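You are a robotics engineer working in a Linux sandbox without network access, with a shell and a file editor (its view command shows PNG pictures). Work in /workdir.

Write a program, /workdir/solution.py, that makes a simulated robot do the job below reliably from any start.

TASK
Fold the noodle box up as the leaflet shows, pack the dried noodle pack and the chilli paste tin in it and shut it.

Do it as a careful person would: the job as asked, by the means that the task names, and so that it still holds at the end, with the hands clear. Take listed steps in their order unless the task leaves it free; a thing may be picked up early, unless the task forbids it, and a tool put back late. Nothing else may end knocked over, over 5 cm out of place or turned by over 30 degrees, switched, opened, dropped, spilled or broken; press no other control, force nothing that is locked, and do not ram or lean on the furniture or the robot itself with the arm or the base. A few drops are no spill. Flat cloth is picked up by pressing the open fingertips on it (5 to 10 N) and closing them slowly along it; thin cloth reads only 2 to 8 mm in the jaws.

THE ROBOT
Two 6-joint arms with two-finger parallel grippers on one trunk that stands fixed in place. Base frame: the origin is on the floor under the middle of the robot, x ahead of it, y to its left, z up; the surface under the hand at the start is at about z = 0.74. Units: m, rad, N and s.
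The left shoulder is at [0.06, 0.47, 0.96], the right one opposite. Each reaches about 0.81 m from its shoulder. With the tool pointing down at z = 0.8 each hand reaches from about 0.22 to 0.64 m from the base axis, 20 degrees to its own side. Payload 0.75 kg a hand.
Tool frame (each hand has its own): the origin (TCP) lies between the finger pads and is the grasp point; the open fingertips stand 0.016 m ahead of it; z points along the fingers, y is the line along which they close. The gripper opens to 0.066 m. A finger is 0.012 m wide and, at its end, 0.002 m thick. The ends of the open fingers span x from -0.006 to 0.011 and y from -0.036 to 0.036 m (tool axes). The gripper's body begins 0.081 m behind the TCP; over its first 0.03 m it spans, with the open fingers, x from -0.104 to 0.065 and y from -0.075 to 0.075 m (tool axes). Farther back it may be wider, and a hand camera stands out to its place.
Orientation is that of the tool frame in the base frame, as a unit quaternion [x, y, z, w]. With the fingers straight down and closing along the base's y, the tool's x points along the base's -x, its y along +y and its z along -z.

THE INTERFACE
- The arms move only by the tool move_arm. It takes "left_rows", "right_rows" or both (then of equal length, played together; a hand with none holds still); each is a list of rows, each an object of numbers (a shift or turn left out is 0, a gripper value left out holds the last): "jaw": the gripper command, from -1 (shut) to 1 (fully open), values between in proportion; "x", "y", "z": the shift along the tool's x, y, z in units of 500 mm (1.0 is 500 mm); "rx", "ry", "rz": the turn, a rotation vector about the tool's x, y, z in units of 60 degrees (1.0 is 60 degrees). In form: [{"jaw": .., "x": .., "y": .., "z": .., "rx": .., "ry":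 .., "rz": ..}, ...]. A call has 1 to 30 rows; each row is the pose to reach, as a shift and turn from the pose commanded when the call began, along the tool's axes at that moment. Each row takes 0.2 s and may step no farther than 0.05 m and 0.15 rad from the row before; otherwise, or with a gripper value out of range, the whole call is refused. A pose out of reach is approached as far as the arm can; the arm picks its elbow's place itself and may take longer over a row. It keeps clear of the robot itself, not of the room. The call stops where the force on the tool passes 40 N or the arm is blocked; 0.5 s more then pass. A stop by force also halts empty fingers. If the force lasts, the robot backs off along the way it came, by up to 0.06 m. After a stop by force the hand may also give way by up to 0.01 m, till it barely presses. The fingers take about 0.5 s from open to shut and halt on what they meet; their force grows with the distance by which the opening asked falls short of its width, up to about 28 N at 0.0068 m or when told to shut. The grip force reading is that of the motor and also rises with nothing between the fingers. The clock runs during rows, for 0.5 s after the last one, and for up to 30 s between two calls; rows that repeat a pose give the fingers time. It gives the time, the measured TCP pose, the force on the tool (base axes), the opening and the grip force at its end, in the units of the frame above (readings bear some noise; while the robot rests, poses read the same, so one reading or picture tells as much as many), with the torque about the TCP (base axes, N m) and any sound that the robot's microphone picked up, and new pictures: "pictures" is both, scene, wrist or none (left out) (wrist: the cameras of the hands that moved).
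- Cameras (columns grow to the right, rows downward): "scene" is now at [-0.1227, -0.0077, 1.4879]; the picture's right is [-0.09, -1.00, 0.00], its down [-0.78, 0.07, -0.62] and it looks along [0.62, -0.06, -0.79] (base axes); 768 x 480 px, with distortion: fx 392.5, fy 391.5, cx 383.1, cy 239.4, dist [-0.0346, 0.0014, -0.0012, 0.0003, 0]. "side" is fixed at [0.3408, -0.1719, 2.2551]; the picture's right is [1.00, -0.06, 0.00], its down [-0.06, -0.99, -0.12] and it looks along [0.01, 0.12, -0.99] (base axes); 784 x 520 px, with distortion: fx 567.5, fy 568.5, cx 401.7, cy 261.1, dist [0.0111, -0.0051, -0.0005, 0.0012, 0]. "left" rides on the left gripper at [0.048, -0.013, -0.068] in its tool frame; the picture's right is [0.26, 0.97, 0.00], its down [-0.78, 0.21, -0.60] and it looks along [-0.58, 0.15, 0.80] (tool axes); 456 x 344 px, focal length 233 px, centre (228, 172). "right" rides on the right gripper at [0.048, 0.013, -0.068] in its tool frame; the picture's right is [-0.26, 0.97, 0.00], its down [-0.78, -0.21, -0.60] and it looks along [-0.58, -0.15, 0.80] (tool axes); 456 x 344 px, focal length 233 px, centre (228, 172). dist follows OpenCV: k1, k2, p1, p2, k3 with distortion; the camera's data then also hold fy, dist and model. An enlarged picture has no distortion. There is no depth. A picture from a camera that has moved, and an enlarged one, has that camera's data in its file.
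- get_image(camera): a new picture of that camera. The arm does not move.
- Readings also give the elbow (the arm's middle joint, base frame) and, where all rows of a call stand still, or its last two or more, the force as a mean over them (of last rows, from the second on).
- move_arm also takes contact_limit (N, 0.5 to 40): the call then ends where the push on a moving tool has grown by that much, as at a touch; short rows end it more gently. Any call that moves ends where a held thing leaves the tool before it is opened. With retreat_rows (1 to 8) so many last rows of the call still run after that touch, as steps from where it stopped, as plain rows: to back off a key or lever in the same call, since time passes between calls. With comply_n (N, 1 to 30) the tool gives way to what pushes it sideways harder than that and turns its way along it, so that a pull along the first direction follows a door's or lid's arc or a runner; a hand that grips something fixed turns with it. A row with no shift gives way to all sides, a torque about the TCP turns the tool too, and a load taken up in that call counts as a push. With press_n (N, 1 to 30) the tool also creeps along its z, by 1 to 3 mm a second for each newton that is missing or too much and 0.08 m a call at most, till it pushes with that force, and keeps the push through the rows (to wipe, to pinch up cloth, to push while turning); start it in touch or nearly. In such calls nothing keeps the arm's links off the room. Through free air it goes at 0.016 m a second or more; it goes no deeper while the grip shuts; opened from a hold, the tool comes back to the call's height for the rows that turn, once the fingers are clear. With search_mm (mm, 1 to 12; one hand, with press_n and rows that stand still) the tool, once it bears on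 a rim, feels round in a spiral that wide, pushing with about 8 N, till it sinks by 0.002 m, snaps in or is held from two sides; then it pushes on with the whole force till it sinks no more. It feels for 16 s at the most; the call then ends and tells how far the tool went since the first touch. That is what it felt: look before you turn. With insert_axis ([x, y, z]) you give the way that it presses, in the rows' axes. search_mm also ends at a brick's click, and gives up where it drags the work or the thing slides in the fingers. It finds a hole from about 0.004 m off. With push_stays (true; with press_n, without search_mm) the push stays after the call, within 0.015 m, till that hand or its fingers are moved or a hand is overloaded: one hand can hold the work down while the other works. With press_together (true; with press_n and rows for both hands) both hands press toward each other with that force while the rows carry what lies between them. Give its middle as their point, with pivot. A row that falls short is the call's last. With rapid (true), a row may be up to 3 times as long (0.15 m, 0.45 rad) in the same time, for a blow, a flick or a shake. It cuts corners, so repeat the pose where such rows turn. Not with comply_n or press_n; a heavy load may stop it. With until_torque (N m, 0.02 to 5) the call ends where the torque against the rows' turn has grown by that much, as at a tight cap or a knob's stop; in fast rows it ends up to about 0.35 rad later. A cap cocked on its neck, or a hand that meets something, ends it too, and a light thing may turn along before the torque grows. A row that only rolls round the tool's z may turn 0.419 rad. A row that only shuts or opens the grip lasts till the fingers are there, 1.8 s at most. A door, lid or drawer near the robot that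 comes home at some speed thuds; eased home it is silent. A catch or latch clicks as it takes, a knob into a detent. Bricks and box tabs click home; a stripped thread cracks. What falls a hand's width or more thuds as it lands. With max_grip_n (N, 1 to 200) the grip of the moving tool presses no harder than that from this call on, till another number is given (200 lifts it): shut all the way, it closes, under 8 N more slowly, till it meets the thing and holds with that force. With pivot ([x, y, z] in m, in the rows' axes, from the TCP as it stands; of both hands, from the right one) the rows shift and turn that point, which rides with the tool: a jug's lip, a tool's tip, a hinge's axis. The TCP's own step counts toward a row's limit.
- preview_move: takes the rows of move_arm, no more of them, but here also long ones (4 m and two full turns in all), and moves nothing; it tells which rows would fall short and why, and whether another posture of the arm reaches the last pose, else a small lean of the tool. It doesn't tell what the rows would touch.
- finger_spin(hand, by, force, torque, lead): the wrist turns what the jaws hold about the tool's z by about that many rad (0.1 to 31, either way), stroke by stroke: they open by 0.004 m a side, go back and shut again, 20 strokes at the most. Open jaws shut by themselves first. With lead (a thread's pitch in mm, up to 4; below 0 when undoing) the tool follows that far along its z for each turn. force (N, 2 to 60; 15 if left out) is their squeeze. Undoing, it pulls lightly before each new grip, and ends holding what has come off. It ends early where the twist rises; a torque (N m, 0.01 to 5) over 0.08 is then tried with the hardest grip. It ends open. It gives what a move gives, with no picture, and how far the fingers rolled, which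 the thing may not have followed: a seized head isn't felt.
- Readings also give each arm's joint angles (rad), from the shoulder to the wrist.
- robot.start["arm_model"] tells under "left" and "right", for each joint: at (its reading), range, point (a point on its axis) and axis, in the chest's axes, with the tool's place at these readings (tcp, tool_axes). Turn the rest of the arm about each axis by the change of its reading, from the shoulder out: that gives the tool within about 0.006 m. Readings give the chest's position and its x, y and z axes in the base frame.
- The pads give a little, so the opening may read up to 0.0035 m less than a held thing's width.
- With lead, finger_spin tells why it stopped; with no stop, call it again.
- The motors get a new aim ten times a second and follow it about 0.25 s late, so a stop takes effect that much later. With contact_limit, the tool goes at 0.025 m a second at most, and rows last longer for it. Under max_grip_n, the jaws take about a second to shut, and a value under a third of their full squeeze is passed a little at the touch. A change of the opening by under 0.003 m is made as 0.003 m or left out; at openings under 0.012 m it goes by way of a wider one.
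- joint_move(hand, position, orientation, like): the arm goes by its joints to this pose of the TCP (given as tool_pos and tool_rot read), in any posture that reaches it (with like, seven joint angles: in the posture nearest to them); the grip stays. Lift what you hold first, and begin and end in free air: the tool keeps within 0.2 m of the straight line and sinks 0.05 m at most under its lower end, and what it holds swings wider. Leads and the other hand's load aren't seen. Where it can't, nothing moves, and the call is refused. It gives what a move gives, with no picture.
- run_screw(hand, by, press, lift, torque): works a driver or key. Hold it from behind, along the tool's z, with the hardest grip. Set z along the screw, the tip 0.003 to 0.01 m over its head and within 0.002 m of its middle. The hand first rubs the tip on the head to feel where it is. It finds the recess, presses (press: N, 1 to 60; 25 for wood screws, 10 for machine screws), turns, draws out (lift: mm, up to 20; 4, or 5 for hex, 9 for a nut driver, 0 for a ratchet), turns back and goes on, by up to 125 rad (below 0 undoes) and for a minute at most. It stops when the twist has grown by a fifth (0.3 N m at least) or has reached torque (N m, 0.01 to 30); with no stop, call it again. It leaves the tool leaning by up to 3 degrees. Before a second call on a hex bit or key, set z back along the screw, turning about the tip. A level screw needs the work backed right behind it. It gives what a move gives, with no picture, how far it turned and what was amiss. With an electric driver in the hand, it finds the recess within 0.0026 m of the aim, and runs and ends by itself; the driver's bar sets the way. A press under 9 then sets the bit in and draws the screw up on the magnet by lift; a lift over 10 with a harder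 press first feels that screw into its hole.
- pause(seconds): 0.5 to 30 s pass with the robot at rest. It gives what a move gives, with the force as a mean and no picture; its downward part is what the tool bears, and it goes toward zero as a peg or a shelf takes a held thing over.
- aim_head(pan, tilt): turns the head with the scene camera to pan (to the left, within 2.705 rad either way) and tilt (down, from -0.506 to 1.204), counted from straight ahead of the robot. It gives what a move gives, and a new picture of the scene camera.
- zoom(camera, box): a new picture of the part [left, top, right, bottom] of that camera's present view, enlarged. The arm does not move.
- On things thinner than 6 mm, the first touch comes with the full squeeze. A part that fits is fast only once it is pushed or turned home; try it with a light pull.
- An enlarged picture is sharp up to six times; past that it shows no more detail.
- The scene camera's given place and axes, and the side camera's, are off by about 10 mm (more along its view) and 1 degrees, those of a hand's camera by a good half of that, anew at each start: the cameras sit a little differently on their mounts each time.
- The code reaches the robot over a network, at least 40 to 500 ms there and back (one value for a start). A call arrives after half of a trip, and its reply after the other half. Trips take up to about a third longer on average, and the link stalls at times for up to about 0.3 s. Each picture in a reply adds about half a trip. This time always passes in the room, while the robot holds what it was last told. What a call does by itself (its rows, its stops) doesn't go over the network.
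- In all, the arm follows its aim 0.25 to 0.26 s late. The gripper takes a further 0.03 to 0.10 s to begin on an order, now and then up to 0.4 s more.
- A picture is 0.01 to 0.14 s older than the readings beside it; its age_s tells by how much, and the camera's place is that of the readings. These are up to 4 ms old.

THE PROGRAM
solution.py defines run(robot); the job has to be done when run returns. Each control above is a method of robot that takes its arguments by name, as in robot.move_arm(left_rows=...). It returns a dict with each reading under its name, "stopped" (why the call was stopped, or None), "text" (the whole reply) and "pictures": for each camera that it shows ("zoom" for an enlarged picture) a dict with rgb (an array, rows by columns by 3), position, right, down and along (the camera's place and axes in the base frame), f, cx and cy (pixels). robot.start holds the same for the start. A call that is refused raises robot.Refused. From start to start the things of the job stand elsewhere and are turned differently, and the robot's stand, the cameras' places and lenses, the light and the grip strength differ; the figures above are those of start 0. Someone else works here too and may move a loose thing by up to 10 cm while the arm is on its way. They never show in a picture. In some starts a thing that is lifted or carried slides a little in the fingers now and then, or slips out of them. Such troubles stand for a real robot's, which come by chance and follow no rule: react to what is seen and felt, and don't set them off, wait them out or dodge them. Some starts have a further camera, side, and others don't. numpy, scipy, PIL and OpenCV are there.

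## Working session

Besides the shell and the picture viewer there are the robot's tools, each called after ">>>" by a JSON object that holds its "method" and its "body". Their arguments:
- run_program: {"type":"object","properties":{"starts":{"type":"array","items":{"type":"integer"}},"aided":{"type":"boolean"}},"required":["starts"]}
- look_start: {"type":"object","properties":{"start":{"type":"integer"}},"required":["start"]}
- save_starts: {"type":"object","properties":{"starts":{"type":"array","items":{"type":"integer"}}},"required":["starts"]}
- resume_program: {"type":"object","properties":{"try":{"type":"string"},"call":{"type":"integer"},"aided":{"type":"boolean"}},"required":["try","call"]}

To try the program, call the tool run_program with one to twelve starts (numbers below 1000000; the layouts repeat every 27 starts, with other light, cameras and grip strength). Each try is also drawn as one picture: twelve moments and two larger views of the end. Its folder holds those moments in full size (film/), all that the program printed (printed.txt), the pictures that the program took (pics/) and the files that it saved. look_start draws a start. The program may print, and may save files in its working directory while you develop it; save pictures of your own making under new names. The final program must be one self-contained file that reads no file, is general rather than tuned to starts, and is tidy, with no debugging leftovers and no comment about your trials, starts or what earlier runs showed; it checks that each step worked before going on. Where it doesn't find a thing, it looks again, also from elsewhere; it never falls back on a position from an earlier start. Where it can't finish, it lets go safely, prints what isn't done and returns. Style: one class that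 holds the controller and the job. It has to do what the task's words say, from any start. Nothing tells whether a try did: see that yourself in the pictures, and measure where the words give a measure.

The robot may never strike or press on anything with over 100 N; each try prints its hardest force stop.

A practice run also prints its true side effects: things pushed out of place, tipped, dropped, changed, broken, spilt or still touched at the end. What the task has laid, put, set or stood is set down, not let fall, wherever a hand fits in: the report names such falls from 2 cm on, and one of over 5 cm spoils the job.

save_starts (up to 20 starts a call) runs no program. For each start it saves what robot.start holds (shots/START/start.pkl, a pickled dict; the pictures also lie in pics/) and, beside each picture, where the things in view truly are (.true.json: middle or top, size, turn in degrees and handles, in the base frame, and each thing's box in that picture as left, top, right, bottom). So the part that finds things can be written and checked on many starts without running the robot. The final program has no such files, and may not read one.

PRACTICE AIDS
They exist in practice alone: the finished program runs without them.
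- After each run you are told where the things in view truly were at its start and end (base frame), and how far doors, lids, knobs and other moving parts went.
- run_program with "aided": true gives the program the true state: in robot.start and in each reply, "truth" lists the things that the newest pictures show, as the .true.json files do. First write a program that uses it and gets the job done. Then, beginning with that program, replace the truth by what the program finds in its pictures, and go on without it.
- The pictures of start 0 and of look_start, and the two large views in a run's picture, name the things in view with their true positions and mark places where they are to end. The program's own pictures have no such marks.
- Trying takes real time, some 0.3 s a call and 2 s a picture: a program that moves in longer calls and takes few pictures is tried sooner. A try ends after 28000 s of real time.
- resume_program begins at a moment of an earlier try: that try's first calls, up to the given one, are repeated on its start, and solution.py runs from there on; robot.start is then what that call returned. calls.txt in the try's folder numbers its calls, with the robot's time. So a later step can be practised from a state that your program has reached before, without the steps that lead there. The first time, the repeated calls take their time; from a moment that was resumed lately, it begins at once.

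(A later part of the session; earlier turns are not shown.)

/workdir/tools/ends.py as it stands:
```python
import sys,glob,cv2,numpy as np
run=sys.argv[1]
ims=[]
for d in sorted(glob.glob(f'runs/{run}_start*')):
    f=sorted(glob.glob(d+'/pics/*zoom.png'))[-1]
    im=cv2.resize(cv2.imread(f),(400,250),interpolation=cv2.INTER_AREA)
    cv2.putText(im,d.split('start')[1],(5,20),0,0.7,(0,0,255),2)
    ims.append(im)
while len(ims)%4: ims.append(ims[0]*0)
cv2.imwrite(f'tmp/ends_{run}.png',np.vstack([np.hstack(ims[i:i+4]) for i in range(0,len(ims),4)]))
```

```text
truly, at the start (base frame, m): noodle box middle [0.436, 0.047, 0.741], turned 173.0 degrees; dried noodle pack middle [0.568, 0.292, 0.749], turned -54.0 degrees; noodle box inside top [0.435, 0.044, 0.742], turned 173.0 degrees; chilli paste tin middle [0.317, -0.319, 0.748], turned -157.0 degrees; noodle box right front ear middle [0.325, 0.147, 0.741], turned to -0.0 degrees (shut 90.0, open 0.0); noodle box inner wall middle [0.455, 0.207, 0.741], turned to -0.0 degrees (shut 90.0, open 0.0); noodle box wall top middle [0.451, 0.173, 0.741], turned to -0.0 degrees (shut 90.0, open 0.0); noodle box lid middle [0.414, -0.136, 0.741], turned to 0.0 degrees (shut 90.0, open 0.0); noodle box front wall middle [0.447, 0.138, 0.741], turned to -0.0 degrees (shut 90.0, open 0.0); noodle box right back ear middle [0.299, -0.012, 0.741], turned to 0.0 degrees (shut 90.0, open 0.0); noodle box lid tongue middle [0.406, -0.206, 0.741], turned to 0.0 degrees (shut 90.0, open 0.0); noodle box back wall middle [0.425, -0.046, 0.741], turned to -0.0 degrees (shut 90.0, open 0.0); noodle box right side middle [0.314, 0.061, 0.741], turned to 0.0 degrees (shut 90.0, open 0.0); noodle box left front ear middle [0.567, 0.118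, 0.741], turned to -0.0 degrees (shut 90.0, open 0.0); noodle box left back ear middle [0.555, -0.043, 0.741], turned to 0.0 degrees (shut 90.0, open 0.0); noodle box left side middle [0.557, 0.032, 0.741], turned to 0.0 degrees (shut 90.0, open 0.0)
truly, at the end (base frame, m): noodle box middle [0.401, 0.021, 0.741], turned 179.0 degrees; dried noodle pack middle [0.402, -0.01, 0.751], turned -1.0 degrees; noodle box inside top [0.401, 0.018, 0.742], turned 179.0 degrees; chilli paste tin middle [0.376, 0.046, 0.75], turned 94.0 degrees; noodle box wall top middle [0.403, 0.079, 0.803], turned to 89.5 degrees (shut 90.0, open 0.0); noodle box lid tongue middle [0.403, 0.079, 0.793], turned to 81.7 degrees (shut 90.0, open 0.0); noodle box right front ear middle [0.338, 0.081, 0.772], turned to 91.3 degrees (shut 90.0, open 0.0); noodle box front wall middle [0.403, 0.083, 0.772], turned to 89.2 degrees (shut 90.0, open 0.0); noodle box inner wall middle [0.403, 0.075, 0.773], turned to 91.7 degrees (shut 90.0, open 0.0); noodle box left front ear middle [0.467, 0.078, 0.772], turned to 91.5 degrees (shut 90.0, open 0.0)
truly, parts that move: noodle box right front ear turns from 90 (shut) to 0 (open) degrees: -0 at the start, -11.2 to 148.5 on the way, 91.3 at the end; noodle box inner wall turns from 90 (shut) to 0 (open) degrees: -0 at the start, -0.1 to 96.7 on the way, 91.7 at the end; noodle box wall top turns from 90 (shut) to 0 (open) degrees: -0 at the start, -0 to 101.9 on the way, 89.5 at the end; noodle box lid turns from 90 (shut) to 0 (open) degrees: 0 at the start, -0.1 to 89.7 on the way, 89.7 at the end; noodle box front wall turns from 90 (shut) to 0 (open) degrees: -0 at the start, -0.1 to 90.5 on the way, 89.2 at the end; noodle box right back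 ear turns from 90 (shut) to 0 (open) degrees: 0 at the start, 0 to 147.3 on the way, 89.9 at the end; noodle box lid tongue turns from 90 (shut) to 0 (open) degrees: 0 at the start, 0 to 115.1 on the way, 81.7 at the end; noodle box back wall turns from 90 (shut) to 0 (open) degrees: -0 at the start, -0.7 to 90.5 on the way, 90.4 at the end
While packing the tin: the chilli paste tin is not where it was seen
The box is folded, packed and shut.

start 252: the program ran to its end; ended at 832 s after 365 calls; force stops 0; side effects: none; picture: runs/089_start252/film.png
truly, at the start (base frame, m): noodle box middle [0.455, 0.039, 0.741], turned 180.0 degrees; dried noodle pack middle [0.473, 0.302, 0.749], turned -168.0 degrees; noodle box inside top [0.455, 0.036, 0.742], turned 180.0 degrees; chilli paste tin middle [0.54, -0.267, 0.748], turned -127.0 degrees; noodle box right front ear middle [0.333, 0.126, 0.741], turned to -0.0 degrees (shut 90.0, open 0.0); noodle box right back ear middle [0.325, -0.035, 0.741], turned to 0.0 degrees (shut 90.0, open 0.0); noodle box inner wall middle [0.456, 0.201, 0.741], turned to -0.0 degrees (shut 90.0, open 0.0); noodle box wall top middle [0.455, 0.166, 0.741], turned to -0.0 degrees (shut 90.0, open 0.0); noodle box front wall middle [0.455, 0.131, 0.741], turned to -0.0 degrees (shut 90.0, open 0.0); noodle box right side middle [0.332, 0.039, 0.741], turned to 0.0 degrees (shut 90.0, open 0.0); noodle box back wall middle [0.454, -0.055, 0.741], turned to -0.0 degrees (shut 90.0, open 0.0); noodle box lid middle [0.453, -0.145, 0.741], turned to 0.0 degrees (shut 90.0, open 0.0); noodle box left front ear middle [0.577, 0.124, 0.741], turned to -0.0 degrees (shut 90.0, open 0.0); noodle box lid tongue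 middle [0.453, -0.216, 0.741], turned to 0.0 degrees (shut 90.0, open 0.0); noodle box left side middle [0.577, 0.038, 0.741], turned to 0.0 degrees (shut 90.0, open 0.0); noodle box left back ear middle [0.583, -0.037, 0.741], turned to 0.0 degrees (shut 90.0, open 0.0)
truly, at the end (base frame, m): noodle box middle [0.409, 0.015, 0.741], turned 179.0 degrees; dried noodle pack middle [0.411, -0.019, 0.751], turned -2.0 degrees; noodle box inside top [0.409, 0.013, 0.742], turned 179.0 degrees; chilli paste tin middle [0.387, 0.041, 0.75], turned 112.0 degrees; noodle box wall top middle [0.411, 0.073, 0.803], turned to 89.9 degrees (shut 90.0, open 0.0); noodle box lid tongue middle [0.411, 0.073, 0.793], turned to 81.7 degrees (shut 90.0, open 0.0); noodle box right front ear middle [0.347, 0.076, 0.772], turned to 90.2 degrees (shut 90.0, open 0.0); noodle box front wall middle [0.411, 0.077, 0.772], turned to 89.2 degrees (shut 90.0, open 0.0); noodle box inner wall middle [0.411, 0.07, 0.772], turned to 91.3 degrees (shut 90.0, open 0.0); noodle box left front ear middle [0.475, 0.072, 0.772], turned to 90.2 degrees (shut 90.0, open 0.0); noodle box right back ear middle [0.332, -0.041, 0.779], turned to 89.9 degrees (shut 90.0, open 0.0)
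truly, parts that move: noodle box right front ear turns from 90 (shut) to 0 (open) degrees: -0 at the start, -6.4 to 149.3 on the way, 90.2 at the end; noodle box right back ear turns from 90 (shut) to 0 (open) degrees: 0 at the start, 0 to 147.1 on the way, 89.9 at the end; noodle box inner wall turns from 90 (shut) to 0 (open) degrees: -0 at the start, -0.1 to 104.8 on the way, 91.3 at the end; noodle box wall top turns from 90 (shut) to 0 (open) degrees: -0 at the start, -0 to 102.4 on the way, 89.9 at the end; noodle box front wall turns from 90 (shut) to 0 (open) degrees: -0 at the start, -0.1 to 90.5 on the way, 89.2 at the end; noodle box right side turns from 90 (shut) to 0 (open) degrees: 0 at the start, 0 to 143.5 on the way, 89 at the end; noodle box back wall turns from 90 (shut) to 0 (open) degrees: -0 at the start, -0.7 to 90.5 on the way, 90.4 at the end; noodle box lid turns from 90 (shut) to 0 (open) degrees: 0 at the start, -0.3 to 89.8 on the way, 89.8 at the end
The box is folded, packed and shut.

start 295: the program ran to its end; ended at 775 s after 340 calls; force stops 0; side effects: none; picture: runs/089_start295/film.png
truly, at the start (base frame, m): noodle box middle [0.381, 0.05, 0.741], turned -159.0 degrees; dried noodle pack middle [0.229, 0.396, 0.749], turned -84.0 degrees; noodle box inside top [0.382, 0.048, 0.742], turned -159.0 degrees; chilli paste tin middle [0.366, -0.386, 0.748], turned -46.0 degrees; noodle box front wall middle [0.347, 0.136, 0.741], turned to -0.0 degrees (shut 90.0, open 0.0); noodle box wall top middle [0.335, 0.169, 0.741], turned to -0.0 degrees (shut 90.0, open 0.0); noodle box inner wall middle [0.322, 0.201, 0.741], turned to -0.0 degrees (shut 90.0, open 0.0); noodle box left front ear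 middle [0.463, 0.175, 0.741], turned to -0.0 degrees (shut 90.0, open 0.0); noodle box left side middle [0.495, 0.095, 0.741], turned to 0.0 degrees (shut 90.0, open 0.0); noodle box right front ear middle [0.236, 0.087, 0.741], turned to -0.0 degrees (shut 90.0, open 0.0); noodle box right back ear middle [0.288, -0.066, 0.741], turned to 0.0 degrees (shut 90.0, open 0.0); noodle box right side middle [0.267, 0.006, 0.741], turned to 0.0 degrees (shut 90.0, open 0.0); noodle box left back ear middle [0.528, 0.027, 0.741], turned to 0.0 degrees (shut 90.0, open 0.0); noodle box lid middle [0.448, -0.121, 0.741], turned to 0.0 degrees (shut 90.0, open 0.0); noodle box back wall middle [0.415, -0.037, 0.741], turned to -0.0 degrees (shut 90.0, open 0.0); noodle box lid tongue middle [0.473, -0.187, 0.741], turned to 0.0 degrees (shut 90.0, open 0.0)
truly, at the end (base frame, m): noodle box middle [0.406, 0.022, 0.741], turned 179.0 degrees; dried noodle pack middle [0.407, -0.01, 0.751], turned 179.0 degrees; noodle box inside top [0.406, 0.019, 0.742], turned 179.0 degrees; chilli paste tin middle [0.383, 0.048, 0.75], turned -152.0 degrees; noodle box wall top middle [0.407, 0.08, 0.803], turned to 88.1 degrees (shut 90.0, open 0.0); noodle box lid tongue middle [0.407, 0.08, 0.793], turned to 81.9 degrees (shut 90.0, open 0.0); noodle box right front ear middle [0.343, 0.082, 0.772], turned to 91.0 degrees (shut 90.0, open 0.0); noodle box front wall middle [0.407, 0.084, 0.772], turned to 89.2 degrees (shut 90.0, open 0.0); noodle box inner wall middle [0.407, 0.077, 0.773], turned to 93.2 degrees (shut 90.0, open 0.0); noodle box left front ear middle [0.471, 0.079, 0.772], turned to 91.3 degrees (shut 90.0, open 0.0)
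truly, parts that move: noodle box front wall turns from 90 (shut) to 0 (open) degrees: -0 at the start, -0.1 to 90.4 on the way, 89.2 at the end; noodle box wall top turns from 90 (shut) to 0 (open) degrees: -0 at the start, -0 to 101.8 on the way, 88.1 at the end; noodle box inner wall turns from 90 (shut) to 0 (open) degrees: -0 at the start, -0 to 97.8 on the way, 93.2 at the end; noodle box left front ear turns from 90 (shut) to 0 (open) degrees: -0 at the start, -11.9 to 150.1 on the way, 91.3 at the end; noodle box left side turns from 90 (shut) to 0 (open) degrees: 0 at the start, 0 to 146.9 on the way, 88.8 at the end; noodle box right front ear turns from 90 (shut) to 0 (open) degrees: -0 at the start, -9.3 to 148 on the way, 91 at the end; noodle box right back ear turns from 90 (shut) to 0 (open) degrees: 0 at the start, 0 to 143.6 on the way, 90 at the end; noodle box right side turns from 90 (shut) to 0 (open) degrees: 0 at the start, 0 to 145.6 on the way, 88.8 at the end
The box is folded, packed and shut.
```

```bash
cd /workdir && python3 tools/ends.py 089; ls tools; for s in 268 245 250 251; do echo $s $(ls runs/089_start$s/pics | grep -E "(left|right).png" | tail -n +27 | tr '\n' ' '); done
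```

```text
an1.py
an2.py
anom.py
cal.py
calan.py
calan2.py
calan3.py
caltest.py
camstat.py
dry.py
ends.py
front4.py
genposes.py
geo.py
gripview.py
htest.py
inject_head.py
itest.py
margin.py
mk.sh
ov.py
plans.py
pnp.py
recs.py
rect.py
sheet.py
spotreg.py
stest.py
stress.py
t_search.py
ttest.py
wrong.py
268 090_right.png 094_right.png 335_left.png 338_left.png 342_left.png 353_right.png 356_right.png 368_right.png 371_right.png 376_right.png
245 092_right.png 096_right.png 104_right.png 108_right.png 113_right.png 358_left.png 360_left.png 363_left.png 368_left.png 380_right.png 383_right.png 395_right.png 398_right.png 402_right.png
250 089_right.png 093_right.png 100_left.png 104_left.png 109_left.png 117_right.png 120_right.png 133_right.png 136_right.png 141_right.png 368_left.png 370_left.png 373_left.png 378_left.png 389_right.png 392_right.png 397_right.png
251 092_right.png 095_right.png 104_right.png 108_right.png 113_right.png 341_left.png 343_left.png 346_left.png 350_left.png 361_right.png 364_right.png 376_right.png 379_right.png 384_right.png
```

View /workdir/tmp/ends_089.png

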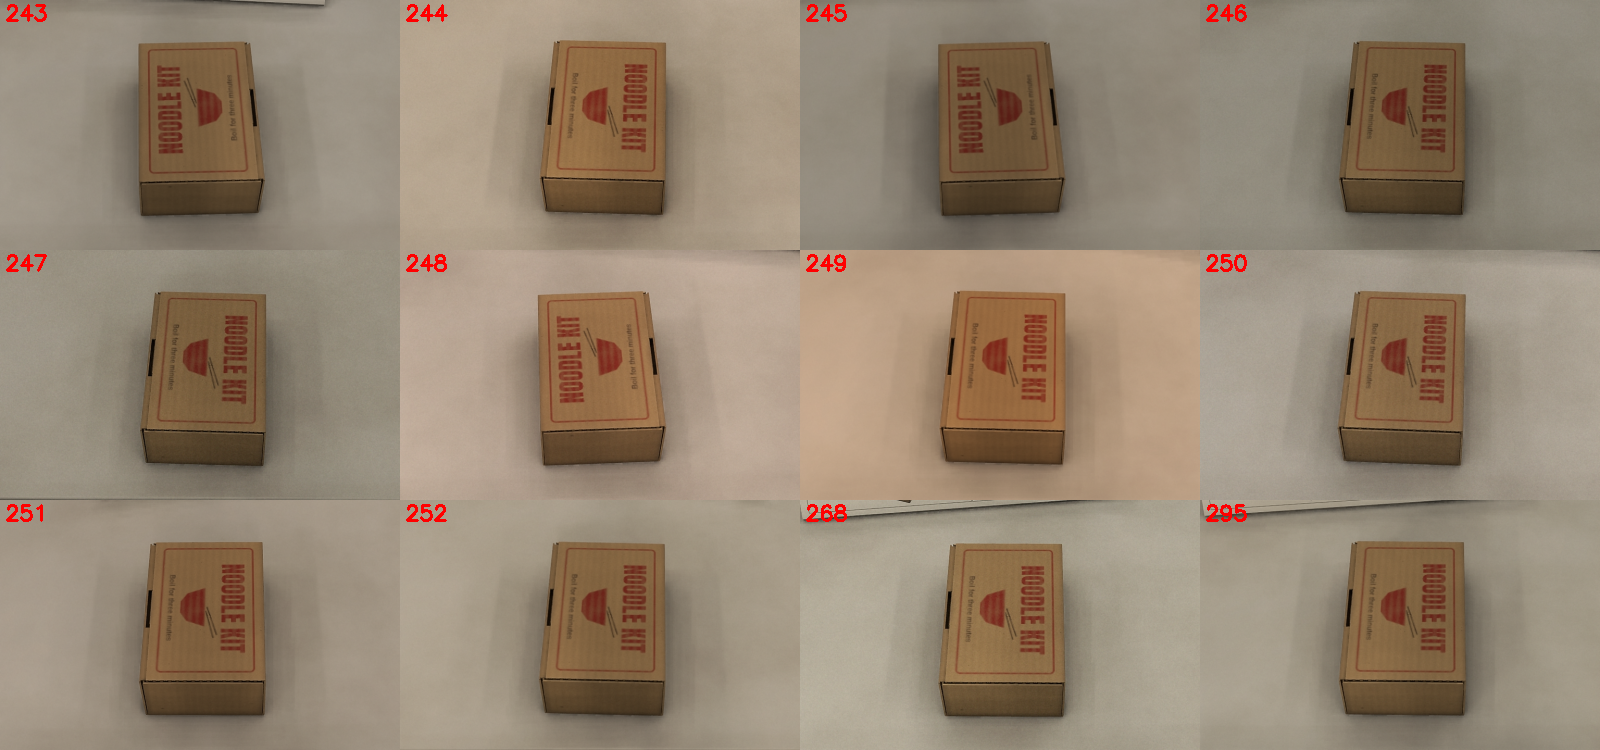

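```bash
cd /workdir && python3 - <<'E'
import cv2,numpy as np
S={268:(353,356,368,371),245:(380,383,395,398),250:(117,120,133,136),251:(361,364,376,379)}
rows=[]
for s,ns in S.items():
    r=[]
    for n in ns:
        im=cv2.resize(cv2.imread(f'runs/089_start{s}/pics/{n:03d}_right.png'),(342,258))
        cv2.putText(im,f'{s}/{n}',(4,18),0,0.6,(0,0,255),2); r.append(im)
    rows.append(np.hstack(r))
cv2.imwrite('tmp/tins_089.png',np.vstack(rows))
E
```

```text
(no output)
```

View /workdir/tmp/tins_089.png

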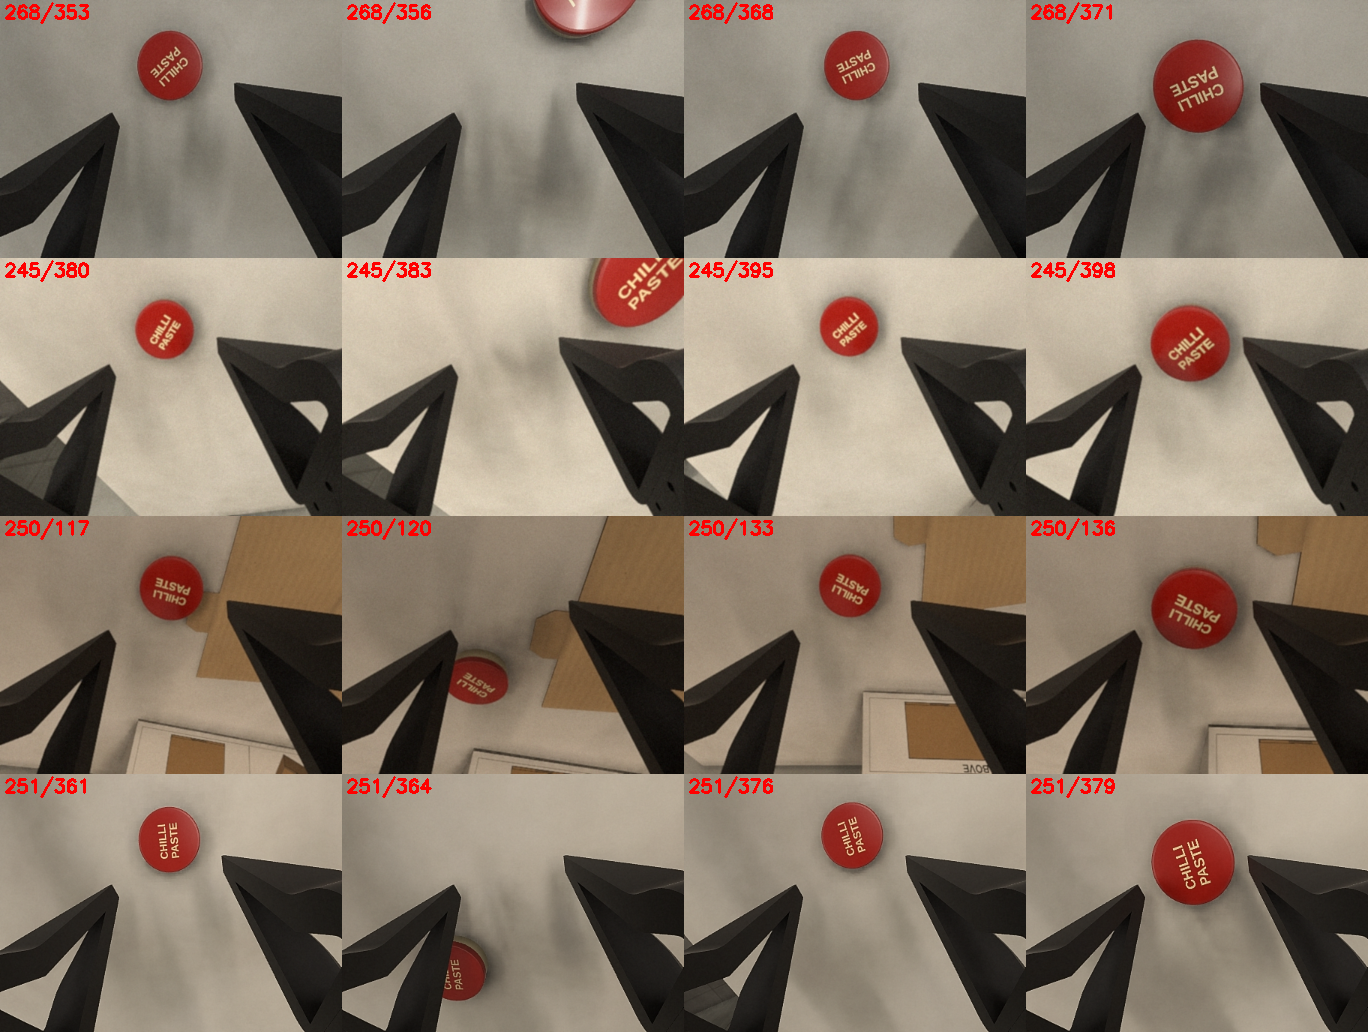

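>>> {"method": "run_program", "body": {"starts": [253,254,255,256,257,258,259,260,261,262,263,264]}}

```text
start 253: the program ran to its end; ended at 904 s after 358 calls; force stops 0; side effects: none; picture: runs/090_start253/film.png
truly, at the start (base frame, m): noodle box middle [0.377, 0.103, 0.741], turned -179.0 degrees; dried noodle pack middle [0.547, 0.346, 0.749], turned -39.0 degrees; noodle box inside top [0.377, 0.1, 0.742], turned -179.0 degrees; chilli paste tin middle [0.409, -0.337, 0.748], turned 180.0 degrees; noodle box lid middle [0.381, -0.081, 0.741], turned to 0.0 degrees (shut 90.0, open 0.0); noodle box back wall middle [0.379, 0.01, 0.741], turned to -0.0 degrees (shut 90.0, open 0.0); noodle box lid tongue middle [0.383, -0.152, 0.741], turned to 0.0 degrees (shut 90.0, open 0.0); noodle box right back ear middle [0.249, 0.025, 0.741], turned to 0.0 degrees (shut 90.0, open 0.0); noodle box left back ear middle [0.507, 0.031, 0.741], turned to 0.0 degrees (shut 90.0, open 0.0); noodle box wall top middle [0.373, 0.23, 0.741], turned to -0.0 degrees (shut 90.0, open 0.0); noodle box inner wall middle [0.372, 0.265, 0.741], turned to -0.0 degrees (shut 90.0, open 0.0); noodle box right side middle [0.254, 0.1, 0.741], turned to 0.0 degrees (shut 90.0, open 0.0); noodle box front wall middle [0.374, 0.195, 0.741], turned to -0.0 degrees (shut 90.0, open 0.0); noodle box right front ear middle [0.253, 0.186, 0.741], turned to -0.0 degrees (shut 90.0, open 0.0); noodle box left side middle [0.499, 0.106, 0.741], turned to 0.0 degrees (shut 90.0, open 0.0); noodle box left front ear middle [0.496, 0.192, 0.741], turned to -0.0 degrees (shut 90.0, open 0.0)
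truly, at the end (base frame, m): noodle box middle [0.415, 0.018, 0.741], turned 179.0 degrees; dried noodle pack middle [0.416, -0.015, 0.751], turned -1.0 degrees; chilli paste tin middle [0.393, 0.043, 0.75], turned 62.0 degrees; noodle box wall top middle [0.416, 0.076, 0.803], turned to 91.0 degrees (shut 90.0, open 0.0); noodle box lid tongue middle [0.416, 0.075, 0.793], turned to 81.6 degrees (shut 90.0, open 0.0); noodle box right front ear middle [0.352, 0.078, 0.772], turned to 90.4 degrees (shut 90.0, open 0.0); noodle box front wall middle [0.416, 0.079, 0.772], turned to 89.2 degrees (shut 90.0, open 0.0); noodle box inner wall middle [0.416, 0.072, 0.772], turned to 90.2 degrees (shut 90.0, open 0.0); noodle box left front ear middle [0.48, 0.075, 0.772], turned to 90.4 degrees (shut 90.0, open 0.0); noodle box right back ear middle [0.338, -0.039, 0.779], turned to 89.9 degrees (shut 90.0, open 0.0)
truly, parts that move: noodle box lid turns from 90 (shut) to 0 (open) degrees: 0 at the start, -0.1 to 89.9 on the way, 89.9 at the end; noodle box back wall turns from 90 (shut) to 0 (open) degrees: -0 at the start, -0.6 to 90.6 on the way, 90.3 at the end; noodle box lid tongue turns from 90 (shut) to 0 (open) degrees: 0 at the start, 0 to 114.9 on the way, 81.6 at the end; noodle box right back ear turns from 90 (shut) to 0 (open) degrees: 0 at the start, -0.6 to 144.5 on the way, 89.9 at the end; noodle box left back ear turns from 90 (shut) to 0 (open) degrees: 0 at the start, 0 to 150.8 on the way, 89.9 at the end; noodle box wall top turns from 90 (shut) to 0 (open) degrees: -0 at the start, -0 to 102.2 on the way, 91 at the end; noodle box inner wall turns from 90 (shut) to 0 (open) degrees: -0 at the start, -0 to 93.9 on the way, 90.2 at the end;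 noodle box right side turns from 90 (shut) to 0 (open) degrees: 0 at the start, 0 to 145.4 on the way, 89.1 at the end
While clearing the work place: the chilli paste tin is not where it was seen
The box is folded, packed and shut.

start 254: the program ran to its end; ended at 974 s after 374 calls; force stops 0; side effects: none; picture: runs/090_start254/film.png
truly, at the start (base frame, m): noodle box middle [0.37, 0.105, 0.741], turned -155.0 degrees; dried noodle pack middle [0.365, 0.444, 0.749], turned -118.0 degrees; noodle box inside top [0.371, 0.103, 0.742], turned -155.0 degrees; chilli paste tin middle [0.518, -0.339, 0.748], turned -59.0 degrees; noodle box inner wall middle [0.301, 0.252, 0.741], turned to -0.0 degrees (shut 90.0, open 0.0); noodle box wall top middle [0.316, 0.221, 0.741], turned to -0.0 degrees (shut 90.0, open 0.0); noodle box front wall middle [0.331, 0.189, 0.741], turned to -0.0 degrees (shut 90.0, open 0.0); noodle box left front ear middle [0.444, 0.235, 0.741], turned to -0.0 degrees (shut 90.0, open 0.0); noodle box right back ear middle [0.285, -0.017, 0.741], turned to 0.0 degrees (shut 90.0, open 0.0); noodle box right side middle [0.259, 0.054, 0.741], turned to 0.0 degrees (shut 90.0, open 0.0); noodle box left side middle [0.48, 0.157, 0.741], turned to 0.0 degrees (shut 90.0, open 0.0); noodle box right front ear middle [0.223, 0.132, 0.741], turned to -0.0 degrees (shut 90.0, open 0.0); noodle box back wall middle [0.409, 0.021, 0.741], turned to -0.0 degrees (shut 90.0, open 0.0); noodle box lid middle [0.448, -0.061, 0.741], turned to 0.0 degrees (shut 90.0, open 0.0); noodle box lid tongue middle [0.478, -0.125, 0.741], turned to 0.0 degrees (shut 90.0, open 0.0); noodle box left back ear middle [0.518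, 0.092, 0.741], turned to 0.0 degrees (shut 90.0, open 0.0)
truly, at the end (base frame, m): noodle box middle [0.403, 0.025, 0.741], turned 179.0 degrees; dried noodle pack middle [0.402, -0.008, 0.751], turned -1.0 degrees; noodle box inside top [0.403, 0.022, 0.742], turned 179.0 degrees; chilli paste tin middle [0.378, 0.05, 0.75], turned -151.0 degrees; noodle box wall top middle [0.404, 0.083, 0.803], turned to 89.8 degrees (shut 90.0, open 0.0); noodle box lid tongue middle [0.404, 0.083, 0.793], turned to 81.8 degrees (shut 90.0, open 0.0); noodle box right front ear middle [0.34, 0.083, 0.772], turned to 92.2 degrees (shut 90.0, open 0.0); noodle box front wall middle [0.404, 0.087, 0.772], turned to 89.2 degrees (shut 90.0, open 0.0); noodle box inner wall middle [0.404, 0.079, 0.772], turned to 91.5 degrees (shut 90.0, open 0.0); noodle box left front ear middle [0.468, 0.083, 0.772], turned to 89.5 degrees (shut 90.0, open 0.0)
truly, parts that move: noodle box inner wall turns from 90 (shut) to 0 (open) degrees: -0 at the start, -0.1 to 102.6 on the way, 91.5 at the end; noodle box wall top turns from 90 (shut) to 0 (open) degrees: -0 at the start, -0 to 101.8 on the way, 89.8 at the end; noodle box front wall turns from 90 (shut) to 0 (open) degrees: -0 at the start, -0.1 to 90.4 on the way, 89.2 at the end; noodle box left front ear turns from 90 (shut) to 0 (open) degrees: -0 at the start, -17.2 to 148.5 on the way, 89.5 at the end; noodle box right back ear turns from 90 (shut) to 0 (open) degrees: 0 at the start, -0.2 to 141.8 on the way, 90 at the end; noodle box right side turns from 90 (shut) to 0 (open) degrees: 0 at the start, 0 to 144.1 on the way, 88.9 at the end; noodle box left side turns from 90 (shut) to 0 (open) degrees: 0 at the start,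 0 to 148.9 on the way, 89.5 at the end; noodle box right front ear turns from 90 (shut) to 0 (open) degrees: -0 at the start, -6.6 to 150 on the way, 92.2 at the end
While packing the tin: the chilli paste tin is not where it was seen
The box is folded, packed and shut.

start 255: the program ran to its end; ended at 830 s after 344 calls; force stops 0; side effects: none; picture: runs/090_start255/film.png
truly, at the start (base frame, m): noodle box middle [0.439, 0.017, 0.741], turned 155.0 degrees; dried noodle pack middle [0.506, 0.382, 0.749], turned 132.0 degrees; noodle box inside top [0.438, 0.015, 0.742], turned 155.0 degrees; chilli paste tin middle [0.406, -0.31, 0.748], turned -167.0 degrees; noodle box lid middle [0.36, -0.149, 0.741], turned to 0.0 degrees (shut 90.0, open 0.0); noodle box lid tongue middle [0.329, -0.213, 0.741], turned to 0.0 degrees (shut 90.0, open 0.0); noodle box right front ear middle [0.366, 0.148, 0.741], turned to -0.0 degrees (shut 90.0, open 0.0); noodle box back wall middle [0.399, -0.067, 0.741], turned to -0.0 degrees (shut 90.0, open 0.0); noodle box inner wall middle [0.509, 0.163, 0.741], turned to -0.0 degrees (shut 90.0, open 0.0); noodle box wall top middle [0.494, 0.132, 0.741], turned to -0.0 degrees (shut 90.0, open 0.0); noodle box right back ear middle [0.29, 0.005, 0.741], turned to 0.0 degrees (shut 90.0, open 0.0); noodle box front wall middle [0.479, 0.101, 0.741], turned to -0.0 degrees (shut 90.0, open 0.0); noodle box right side middle [0.329, 0.07, 0.741], turned to 0.0 degrees (shut 90.0, open 0.0); noodle box left back ear middle [0.523, -0.106, 0.741], turned to 0.0 degrees (shut 90.0, open 0.0); noodle box left side middle [0.549, -0.035, 0.741], turned to 0.0 degrees (shut 90.0, open 0.0); noodle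 box left front ear middle [0.586, 0.043, 0.741], turned to -0.0 degrees (shut 90.0, open 0.0)
truly, at the end (base frame, m): noodle box middle [0.407, 0.024, 0.741], turned 178.0 degrees; dried noodle pack middle [0.407, -0.009, 0.751], turned 179.0 degrees; noodle box inside top [0.407, 0.021, 0.742], turned 178.0 degrees; noodle box wall top middle [0.408, 0.082, 0.803], turned to 91.2 degrees (shut 90.0, open 0.0); noodle box lid tongue middle [0.408, 0.082, 0.793], turned to 81.6 degrees (shut 90.0, open 0.0); noodle box right front ear middle [0.344, 0.084, 0.772], turned to 90.5 degrees (shut 90.0, open 0.0); noodle box front wall middle [0.408, 0.085, 0.772], turned to 89.2 degrees (shut 90.0, open 0.0); noodle box inner wall middle [0.408, 0.078, 0.772], turned to 90.0 degrees (shut 90.0, open 0.0); noodle box left front ear middle [0.472, 0.081, 0.772], turned to 89.5 degrees (shut 90.0, open 0.0); noodle box right back ear middle [0.33, -0.033, 0.779], turned to 89.9 degrees (shut 90.0, open 0.0)
truly, parts that move: noodle box lid turns from 90 (shut) to 0 (open) degrees: 0 at the start, -0.2 to 89.9 on the way, 89.9 at the end; noodle box lid tongue turns from 90 (shut) to 0 (open) degrees: 0 at the start, 0 to 115.5 on the way, 81.6 at the end; noodle box right front ear turns from 90 (shut) to 0 (open) degrees: -0 at the start, -9.6 to 148.7 on the way, 90.5 at the end; noodle box back wall turns from 90 (shut) to 0 (open) degrees: -0 at the start, -0.7 to 90.5 on the way, 90.4 at the end; noodle box inner wall turns from 90 (shut) to 0 (open) degrees: -0 at the start, -0 to 93.6 on the way, 90 at the end; noodle box wall top turns from 90 (shut) to 0 (open) degrees: -0 at the start, -0 to 102 on the way, 91.2 at the end; noodle box right back ear turns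 from 90 (shut) to 0 (open) degrees: 0 at the start, 0 to 145.2 on the way, 89.9 at the end; noodle box front wall turns from 90 (shut) to 0 (open) degrees: -0 at the start, -0.1 to 90.4 on the way, 89.2 at the end
The box is folded, packed and shut.

start 256: the program ran to its end; ended at 916 s after 361 calls; force stops 0; side effects: none; picture: runs/090_start256/film.png
truly, at the start (base frame, m): noodle box middle [0.374, -0.02, 0.741], turned 148.0 degrees; dried noodle pack middle [0.47, 0.297, 0.749], turned 125.0 degrees; noodle box inside top [0.373, -0.023, 0.742], turned 148.0 degrees; chilli paste tin middle [0.509, -0.357, 0.748], turned 71.0 degrees; noodle box back wall middle [0.325, -0.1, 0.741], turned to -0.0 degrees (shut 90.0, open 0.0); noodle box right front ear middle [0.317, 0.117, 0.741], turned to -0.0 degrees (shut 90.0, open 0.0); noodle box lid middle [0.276, -0.176, 0.741], turned to 0.0 degrees (shut 90.0, open 0.0); noodle box left back ear middle [0.444, -0.152, 0.741], turned to 0.0 degrees (shut 90.0, open 0.0); noodle box right side middle [0.271, 0.045, 0.741], turned to 0.0 degrees (shut 90.0, open 0.0); noodle box lid tongue middle [0.239, -0.236, 0.741], turned to 0.0 degrees (shut 90.0, open 0.0); noodle box right back ear middle [0.225, -0.015, 0.741], turned to 0.0 degrees (shut 90.0, open 0.0); noodle box wall top middle [0.442, 0.087, 0.741], turned to -0.0 degrees (shut 90.0, open 0.0); noodle box front wall middle [0.424, 0.058, 0.741], turned to -0.0 degrees (shut 90.0, open 0.0); noodle box left side middle [0.478, -0.085, 0.741], turned to 0.0 degrees (shut 90.0, open 0.0); noodle box inner wall middle [0.461, 0.117, 0.741], turned to -0.0 degrees (shut 90.0, open 0.0); noodle box left front ear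 middle [0.523, -0.012, 0.741], turned to -0.0 degrees (shut 90.0, open 0.0)
truly, at the end (base frame, m): noodle box middle [0.403, 0.022, 0.741], turned 179.0 degrees; dried noodle pack middle [0.405, -0.01, 0.751], turned -1.0 degrees; noodle box inside top [0.403, 0.019, 0.742], turned 179.0 degrees; chilli paste tin middle [0.379, 0.048, 0.75], turned -34.0 degrees; noodle box wall top middle [0.404, 0.08, 0.803], turned to 90.6 degrees (shut 90.0, open 0.0); noodle box lid tongue middle [0.404, 0.08, 0.793], turned to 81.7 degrees (shut 90.0, open 0.0); noodle box right front ear middle [0.34, 0.081, 0.772], turned to 90.4 degrees (shut 90.0, open 0.0); noodle box front wall middle [0.404, 0.084, 0.772], turned to 89.2 degrees (shut 90.0, open 0.0); noodle box inner wall middle [0.404, 0.076, 0.772], turned to 90.6 degrees (shut 90.0, open 0.0); noodle box left front ear middle [0.468, 0.08, 0.772], turned to 90.5 degrees (shut 90.0, open 0.0); noodle box right back ear middle [0.327, -0.036, 0.779], turned to 89.9 degrees (shut 90.0, open 0.0)
truly, parts that move: noodle box back wall turns from 90 (shut) to 0 (open) degrees: -0 at the start, -0.6 to 90.5 on the way, 90.3 at the end; noodle box right front ear turns from 90 (shut) to 0 (open) degrees: -0 at the start, -6.5 to 148.8 on the way, 90.4 at the end; noodle box lid turns from 90 (shut) to 0 (open) degrees: 0 at the start, -0.1 to 89.8 on the way, 89.8 at the end; noodle box left back ear turns from 90 (shut) to 0 (open) degrees: 0 at the start, -8 to 148.2 on the way, 89.9 at the end; noodle box right side turns from 90 (shut) to 0 (open) degrees: 0 at the start, 0 to 144.1 on the way, 89.1 at the end; noodle box lid tongue turns from 90 (shut) to 0 (open) degrees: 0 at the start, 0 to 115.5 on the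 way, 81.7 at the end; noodle box right back ear turns from 90 (shut) to 0 (open) degrees: 0 at the start, -0.8 to 141.8 on the way, 89.9 at the end; noodle box wall top turns from 90 (shut) to 0 (open) degrees: -0 at the start, -0 to 102 on the way, 90.6 at the end
The box is folded, packed and shut.

start 257: the program ran to its end; ended at 864 s after 355 calls; force stops 0; side effects: none; picture: runs/090_start257/film.png
truly, at the start (base frame, m): noodle box middle [0.347, 0.141, 0.741], turned 150.0 degrees; dried noodle pack middle [0.36, 0.545, 0.749], turned 88.0 degrees; noodle box inside top [0.346, 0.138, 0.742], turned 150.0 degrees; chilli paste tin middle [0.506, -0.306, 0.748], turned 122.0 degrees; noodle box right front ear middle [0.286, 0.277, 0.741], turned to -0.0 degrees (shut 90.0, open 0.0); noodle box inner wall middle [0.429, 0.28, 0.741], turned to -0.0 degrees (shut 90.0, open 0.0); noodle box wall top middle [0.412, 0.251, 0.741], turned to -0.0 degrees (shut 90.0, open 0.0); noodle box front wall middle [0.394, 0.22, 0.741], turned to -0.0 degrees (shut 90.0, open 0.0); noodle box lid middle [0.254, -0.018, 0.741], turned to 0.0 degrees (shut 90.0, open 0.0); noodle box left back ear middle [0.42, 0.011, 0.741], turned to 0.0 degrees (shut 90.0, open 0.0); noodle box back wall middle [0.3, 0.06, 0.741], turned to -0.0 degrees (shut 90.0, open 0.0); noodle box right side middle [0.242, 0.203, 0.741], turned to 0.0 degrees (shut 90.0, open 0.0); noodle box lid tongue middle [0.218, -0.079, 0.741], turned to 0.0 degrees (shut 90.0, open 0.0); noodle box left side middle [0.452, 0.079, 0.741], turned to 0.0 degrees (shut 90.0, open 0.0); noodle box left front ear middle [0.496, 0.153, 0.741], turned to -0.0 degrees (shut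 90.0, open 0.0); noodle box right back ear middle [0.198, 0.142, 0.741], turned to 0.0 degrees (shut 90.0, open 0.0)
truly, at the end (base frame, m): noodle box middle [0.402, 0.015, 0.741], turned 178.0 degrees; dried noodle pack middle [0.401, -0.018, 0.751], turned 179.0 degrees; noodle box inside top [0.402, 0.012, 0.742], turned 178.0 degrees; chilli paste tin middle [0.379, 0.041, 0.75], turned 11.0 degrees; noodle box wall top middle [0.404, 0.073, 0.803], turned to 89.9 degrees (shut 90.0, open 0.0); noodle box lid tongue middle [0.404, 0.073, 0.793], turned to 81.7 degrees (shut 90.0, open 0.0); noodle box right front ear middle [0.34, 0.075, 0.772], turned to 91.8 degrees (shut 90.0, open 0.0); noodle box front wall middle [0.404, 0.076, 0.772], turned to 89.1 degrees (shut 90.0, open 0.0); noodle box inner wall middle [0.404, 0.069, 0.772], turned to 91.2 degrees (shut 90.0, open 0.0); noodle box left front ear middle [0.468, 0.071, 0.772], turned to 91.8 degrees (shut 90.0, open 0.0); noodle box right back ear middle [0.324, -0.041, 0.779], turned to 90.0 degrees (shut 90.0, open 0.0)
truly, parts that move: noodle box right front ear turns from 90 (shut) to 0 (open) degrees: -0 at the start, -9.6 to 148.8 on the way, 91.8 at the end; noodle box inner wall turns from 90 (shut) to 0 (open) degrees: -0 at the start, -0.1 to 101.8 on the way, 91.2 at the end; noodle box wall top turns from 90 (shut) to 0 (open) degrees: -0 at the start, -0 to 101.5 on the way, 89.9 at the end; noodle box front wall turns from 90 (shut) to 0 (open) degrees: -0 at the start, -0.1 to 90.5 on the way, 89.1 at the end; noodle box lid turns from 90 (shut) to 0 (open) degrees: 0 at the start, -0.1 to 89.7 on the way, 89.7 at the end; noodle box left back ear turns from 90 (shut) to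 0 (open) degrees: 0 at the start, -0.9 to 149.1 on the way, 90 at the end; noodle box back wall turns from 90 (shut) to 0 (open) degrees: -0 at the start, -0.6 to 90.6 on the way, 90.4 at the end; noodle box right side turns from 90 (shut) to 0 (open) degrees: 0 at the start, 0 to 145.7 on the way, 89 at the end
The box is folded, packed and shut.

start 258: the program ran to its end; ended at 876 s after 363 calls; force stops 0; side effects: none; picture: runs/090_start258/film.png
truly, at the start (base frame, m): noodle box middle [0.423, 0.042, 0.741], turned -169.0 degrees; dried noodle pack middle [0.34, 0.369, 0.749], turned -112.0 degrees; noodle box inside top [0.424, 0.039, 0.742], turned -169.0 degrees; chilli paste tin middle [0.322, -0.342, 0.748], turned 21.0 degrees; noodle box right back ear middle [0.311, -0.056, 0.741], turned to 0.0 degrees (shut 90.0, open 0.0); noodle box lid middle [0.459, -0.139, 0.741], turned to 0.0 degrees (shut 90.0, open 0.0); noodle box back wall middle [0.442, -0.05, 0.741], turned to -0.0 degrees (shut 90.0, open 0.0); noodle box right side middle [0.304, 0.018, 0.741], turned to 0.0 degrees (shut 90.0, open 0.0); noodle box lid tongue middle [0.473, -0.208, 0.741], turned to 0.0 degrees (shut 90.0, open 0.0); noodle box inner wall middle [0.392, 0.201, 0.741], turned to -0.0 degrees (shut 90.0, open 0.0); noodle box wall top middle [0.399, 0.167, 0.741], turned to -0.0 degrees (shut 90.0, open 0.0); noodle box front wall middle [0.406, 0.132, 0.741], turned to -0.0 degrees (shut 90.0, open 0.0); noodle box right front ear middle [0.287, 0.103, 0.741], turned to -0.0 degrees (shut 90.0, open 0.0); noodle box left front ear middle [0.526, 0.15, 0.741], turned to -0.0 degrees (shut 90.0, open 0.0); noodle box left back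 ear middle [0.564, -0.007, 0.741], turned to 0.0 degrees (shut 90.0, open 0.0); noodle box left side middle [0.543, 0.065, 0.741], turned to 0.0 degrees (shut 90.0, open 0.0)
truly, at the end (base frame, m): noodle box middle [0.414, 0.023, 0.741], turned 178.0 degrees; dried noodle pack middle [0.414, -0.009, 0.751], turned -2.0 degrees; noodle box inside top [0.414, 0.02, 0.742], turned 178.0 degrees; chilli paste tin middle [0.392, 0.049, 0.75], turned -101.0 degrees; noodle box wall top middle [0.415, 0.08, 0.803], turned to 91.0 degrees (shut 90.0, open 0.0); noodle box lid tongue middle [0.415, 0.08, 0.793], turned to 81.6 degrees (shut 90.0, open 0.0); noodle box right front ear middle [0.351, 0.083, 0.772], turned to 90.6 degrees (shut 90.0, open 0.0); noodle box front wall middle [0.416, 0.084, 0.772], turned to 89.2 degrees (shut 90.0, open 0.0); noodle box inner wall middle [0.415, 0.077, 0.772], turned to 90.2 degrees (shut 90.0, open 0.0); noodle box left front ear middle [0.48, 0.079, 0.772], turned to 90.4 degrees (shut 90.0, open 0.0); noodle box right back ear middle [0.336, -0.034, 0.779], turned to 89.9 degrees (shut 90.0, open 0.0)
truly, parts that move: noodle box right back ear turns from 90 (shut) to 0 (open) degrees: 0 at the start, -0.3 to 142.7 on the way, 89.9 at the end; noodle box lid turns from 90 (shut) to 0 (open) degrees: 0 at the start, -0.1 to 89.9 on the way, 89.9 at the end; noodle box back wall turns from 90 (shut) to 0 (open) degrees: -0 at the start, -0.6 to 90.5 on the way, 90.3 at the end; noodle box right side turns from 90 (shut) to 0 (open) degrees: 0 at the start, 0 to 144.5 on the way, 89.1 at the end; noodle box lid tongue turns from 90 (shut) to 0 (open) degrees: 0 at the start, 0 to 116 on the way, 81.6 at the end; noodle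 box inner wall turns from 90 (shut) to 0 (open) degrees: -0 at the start, -0.1 to 95 on the way, 90.2 at the end; noodle box wall top turns from 90 (shut) to 0 (open) degrees: -0 at the start, -0 to 102.3 on the way, 91 at the end; noodle box front wall turns from 90 (shut) to 0 (open) degrees: -0 at the start, -0.1 to 90.5 on the way, 89.2 at the end
While clearing the work place: a move ended early: stopped in row 16 (left hand): the held thing left the tool; the commanded pose is now the measured one
The box is folded, packed and shut.

start 259: the program ran to its end; ended at 777 s after 348 calls; force stops 0; side effects: none; picture: runs/090_start259/film.png
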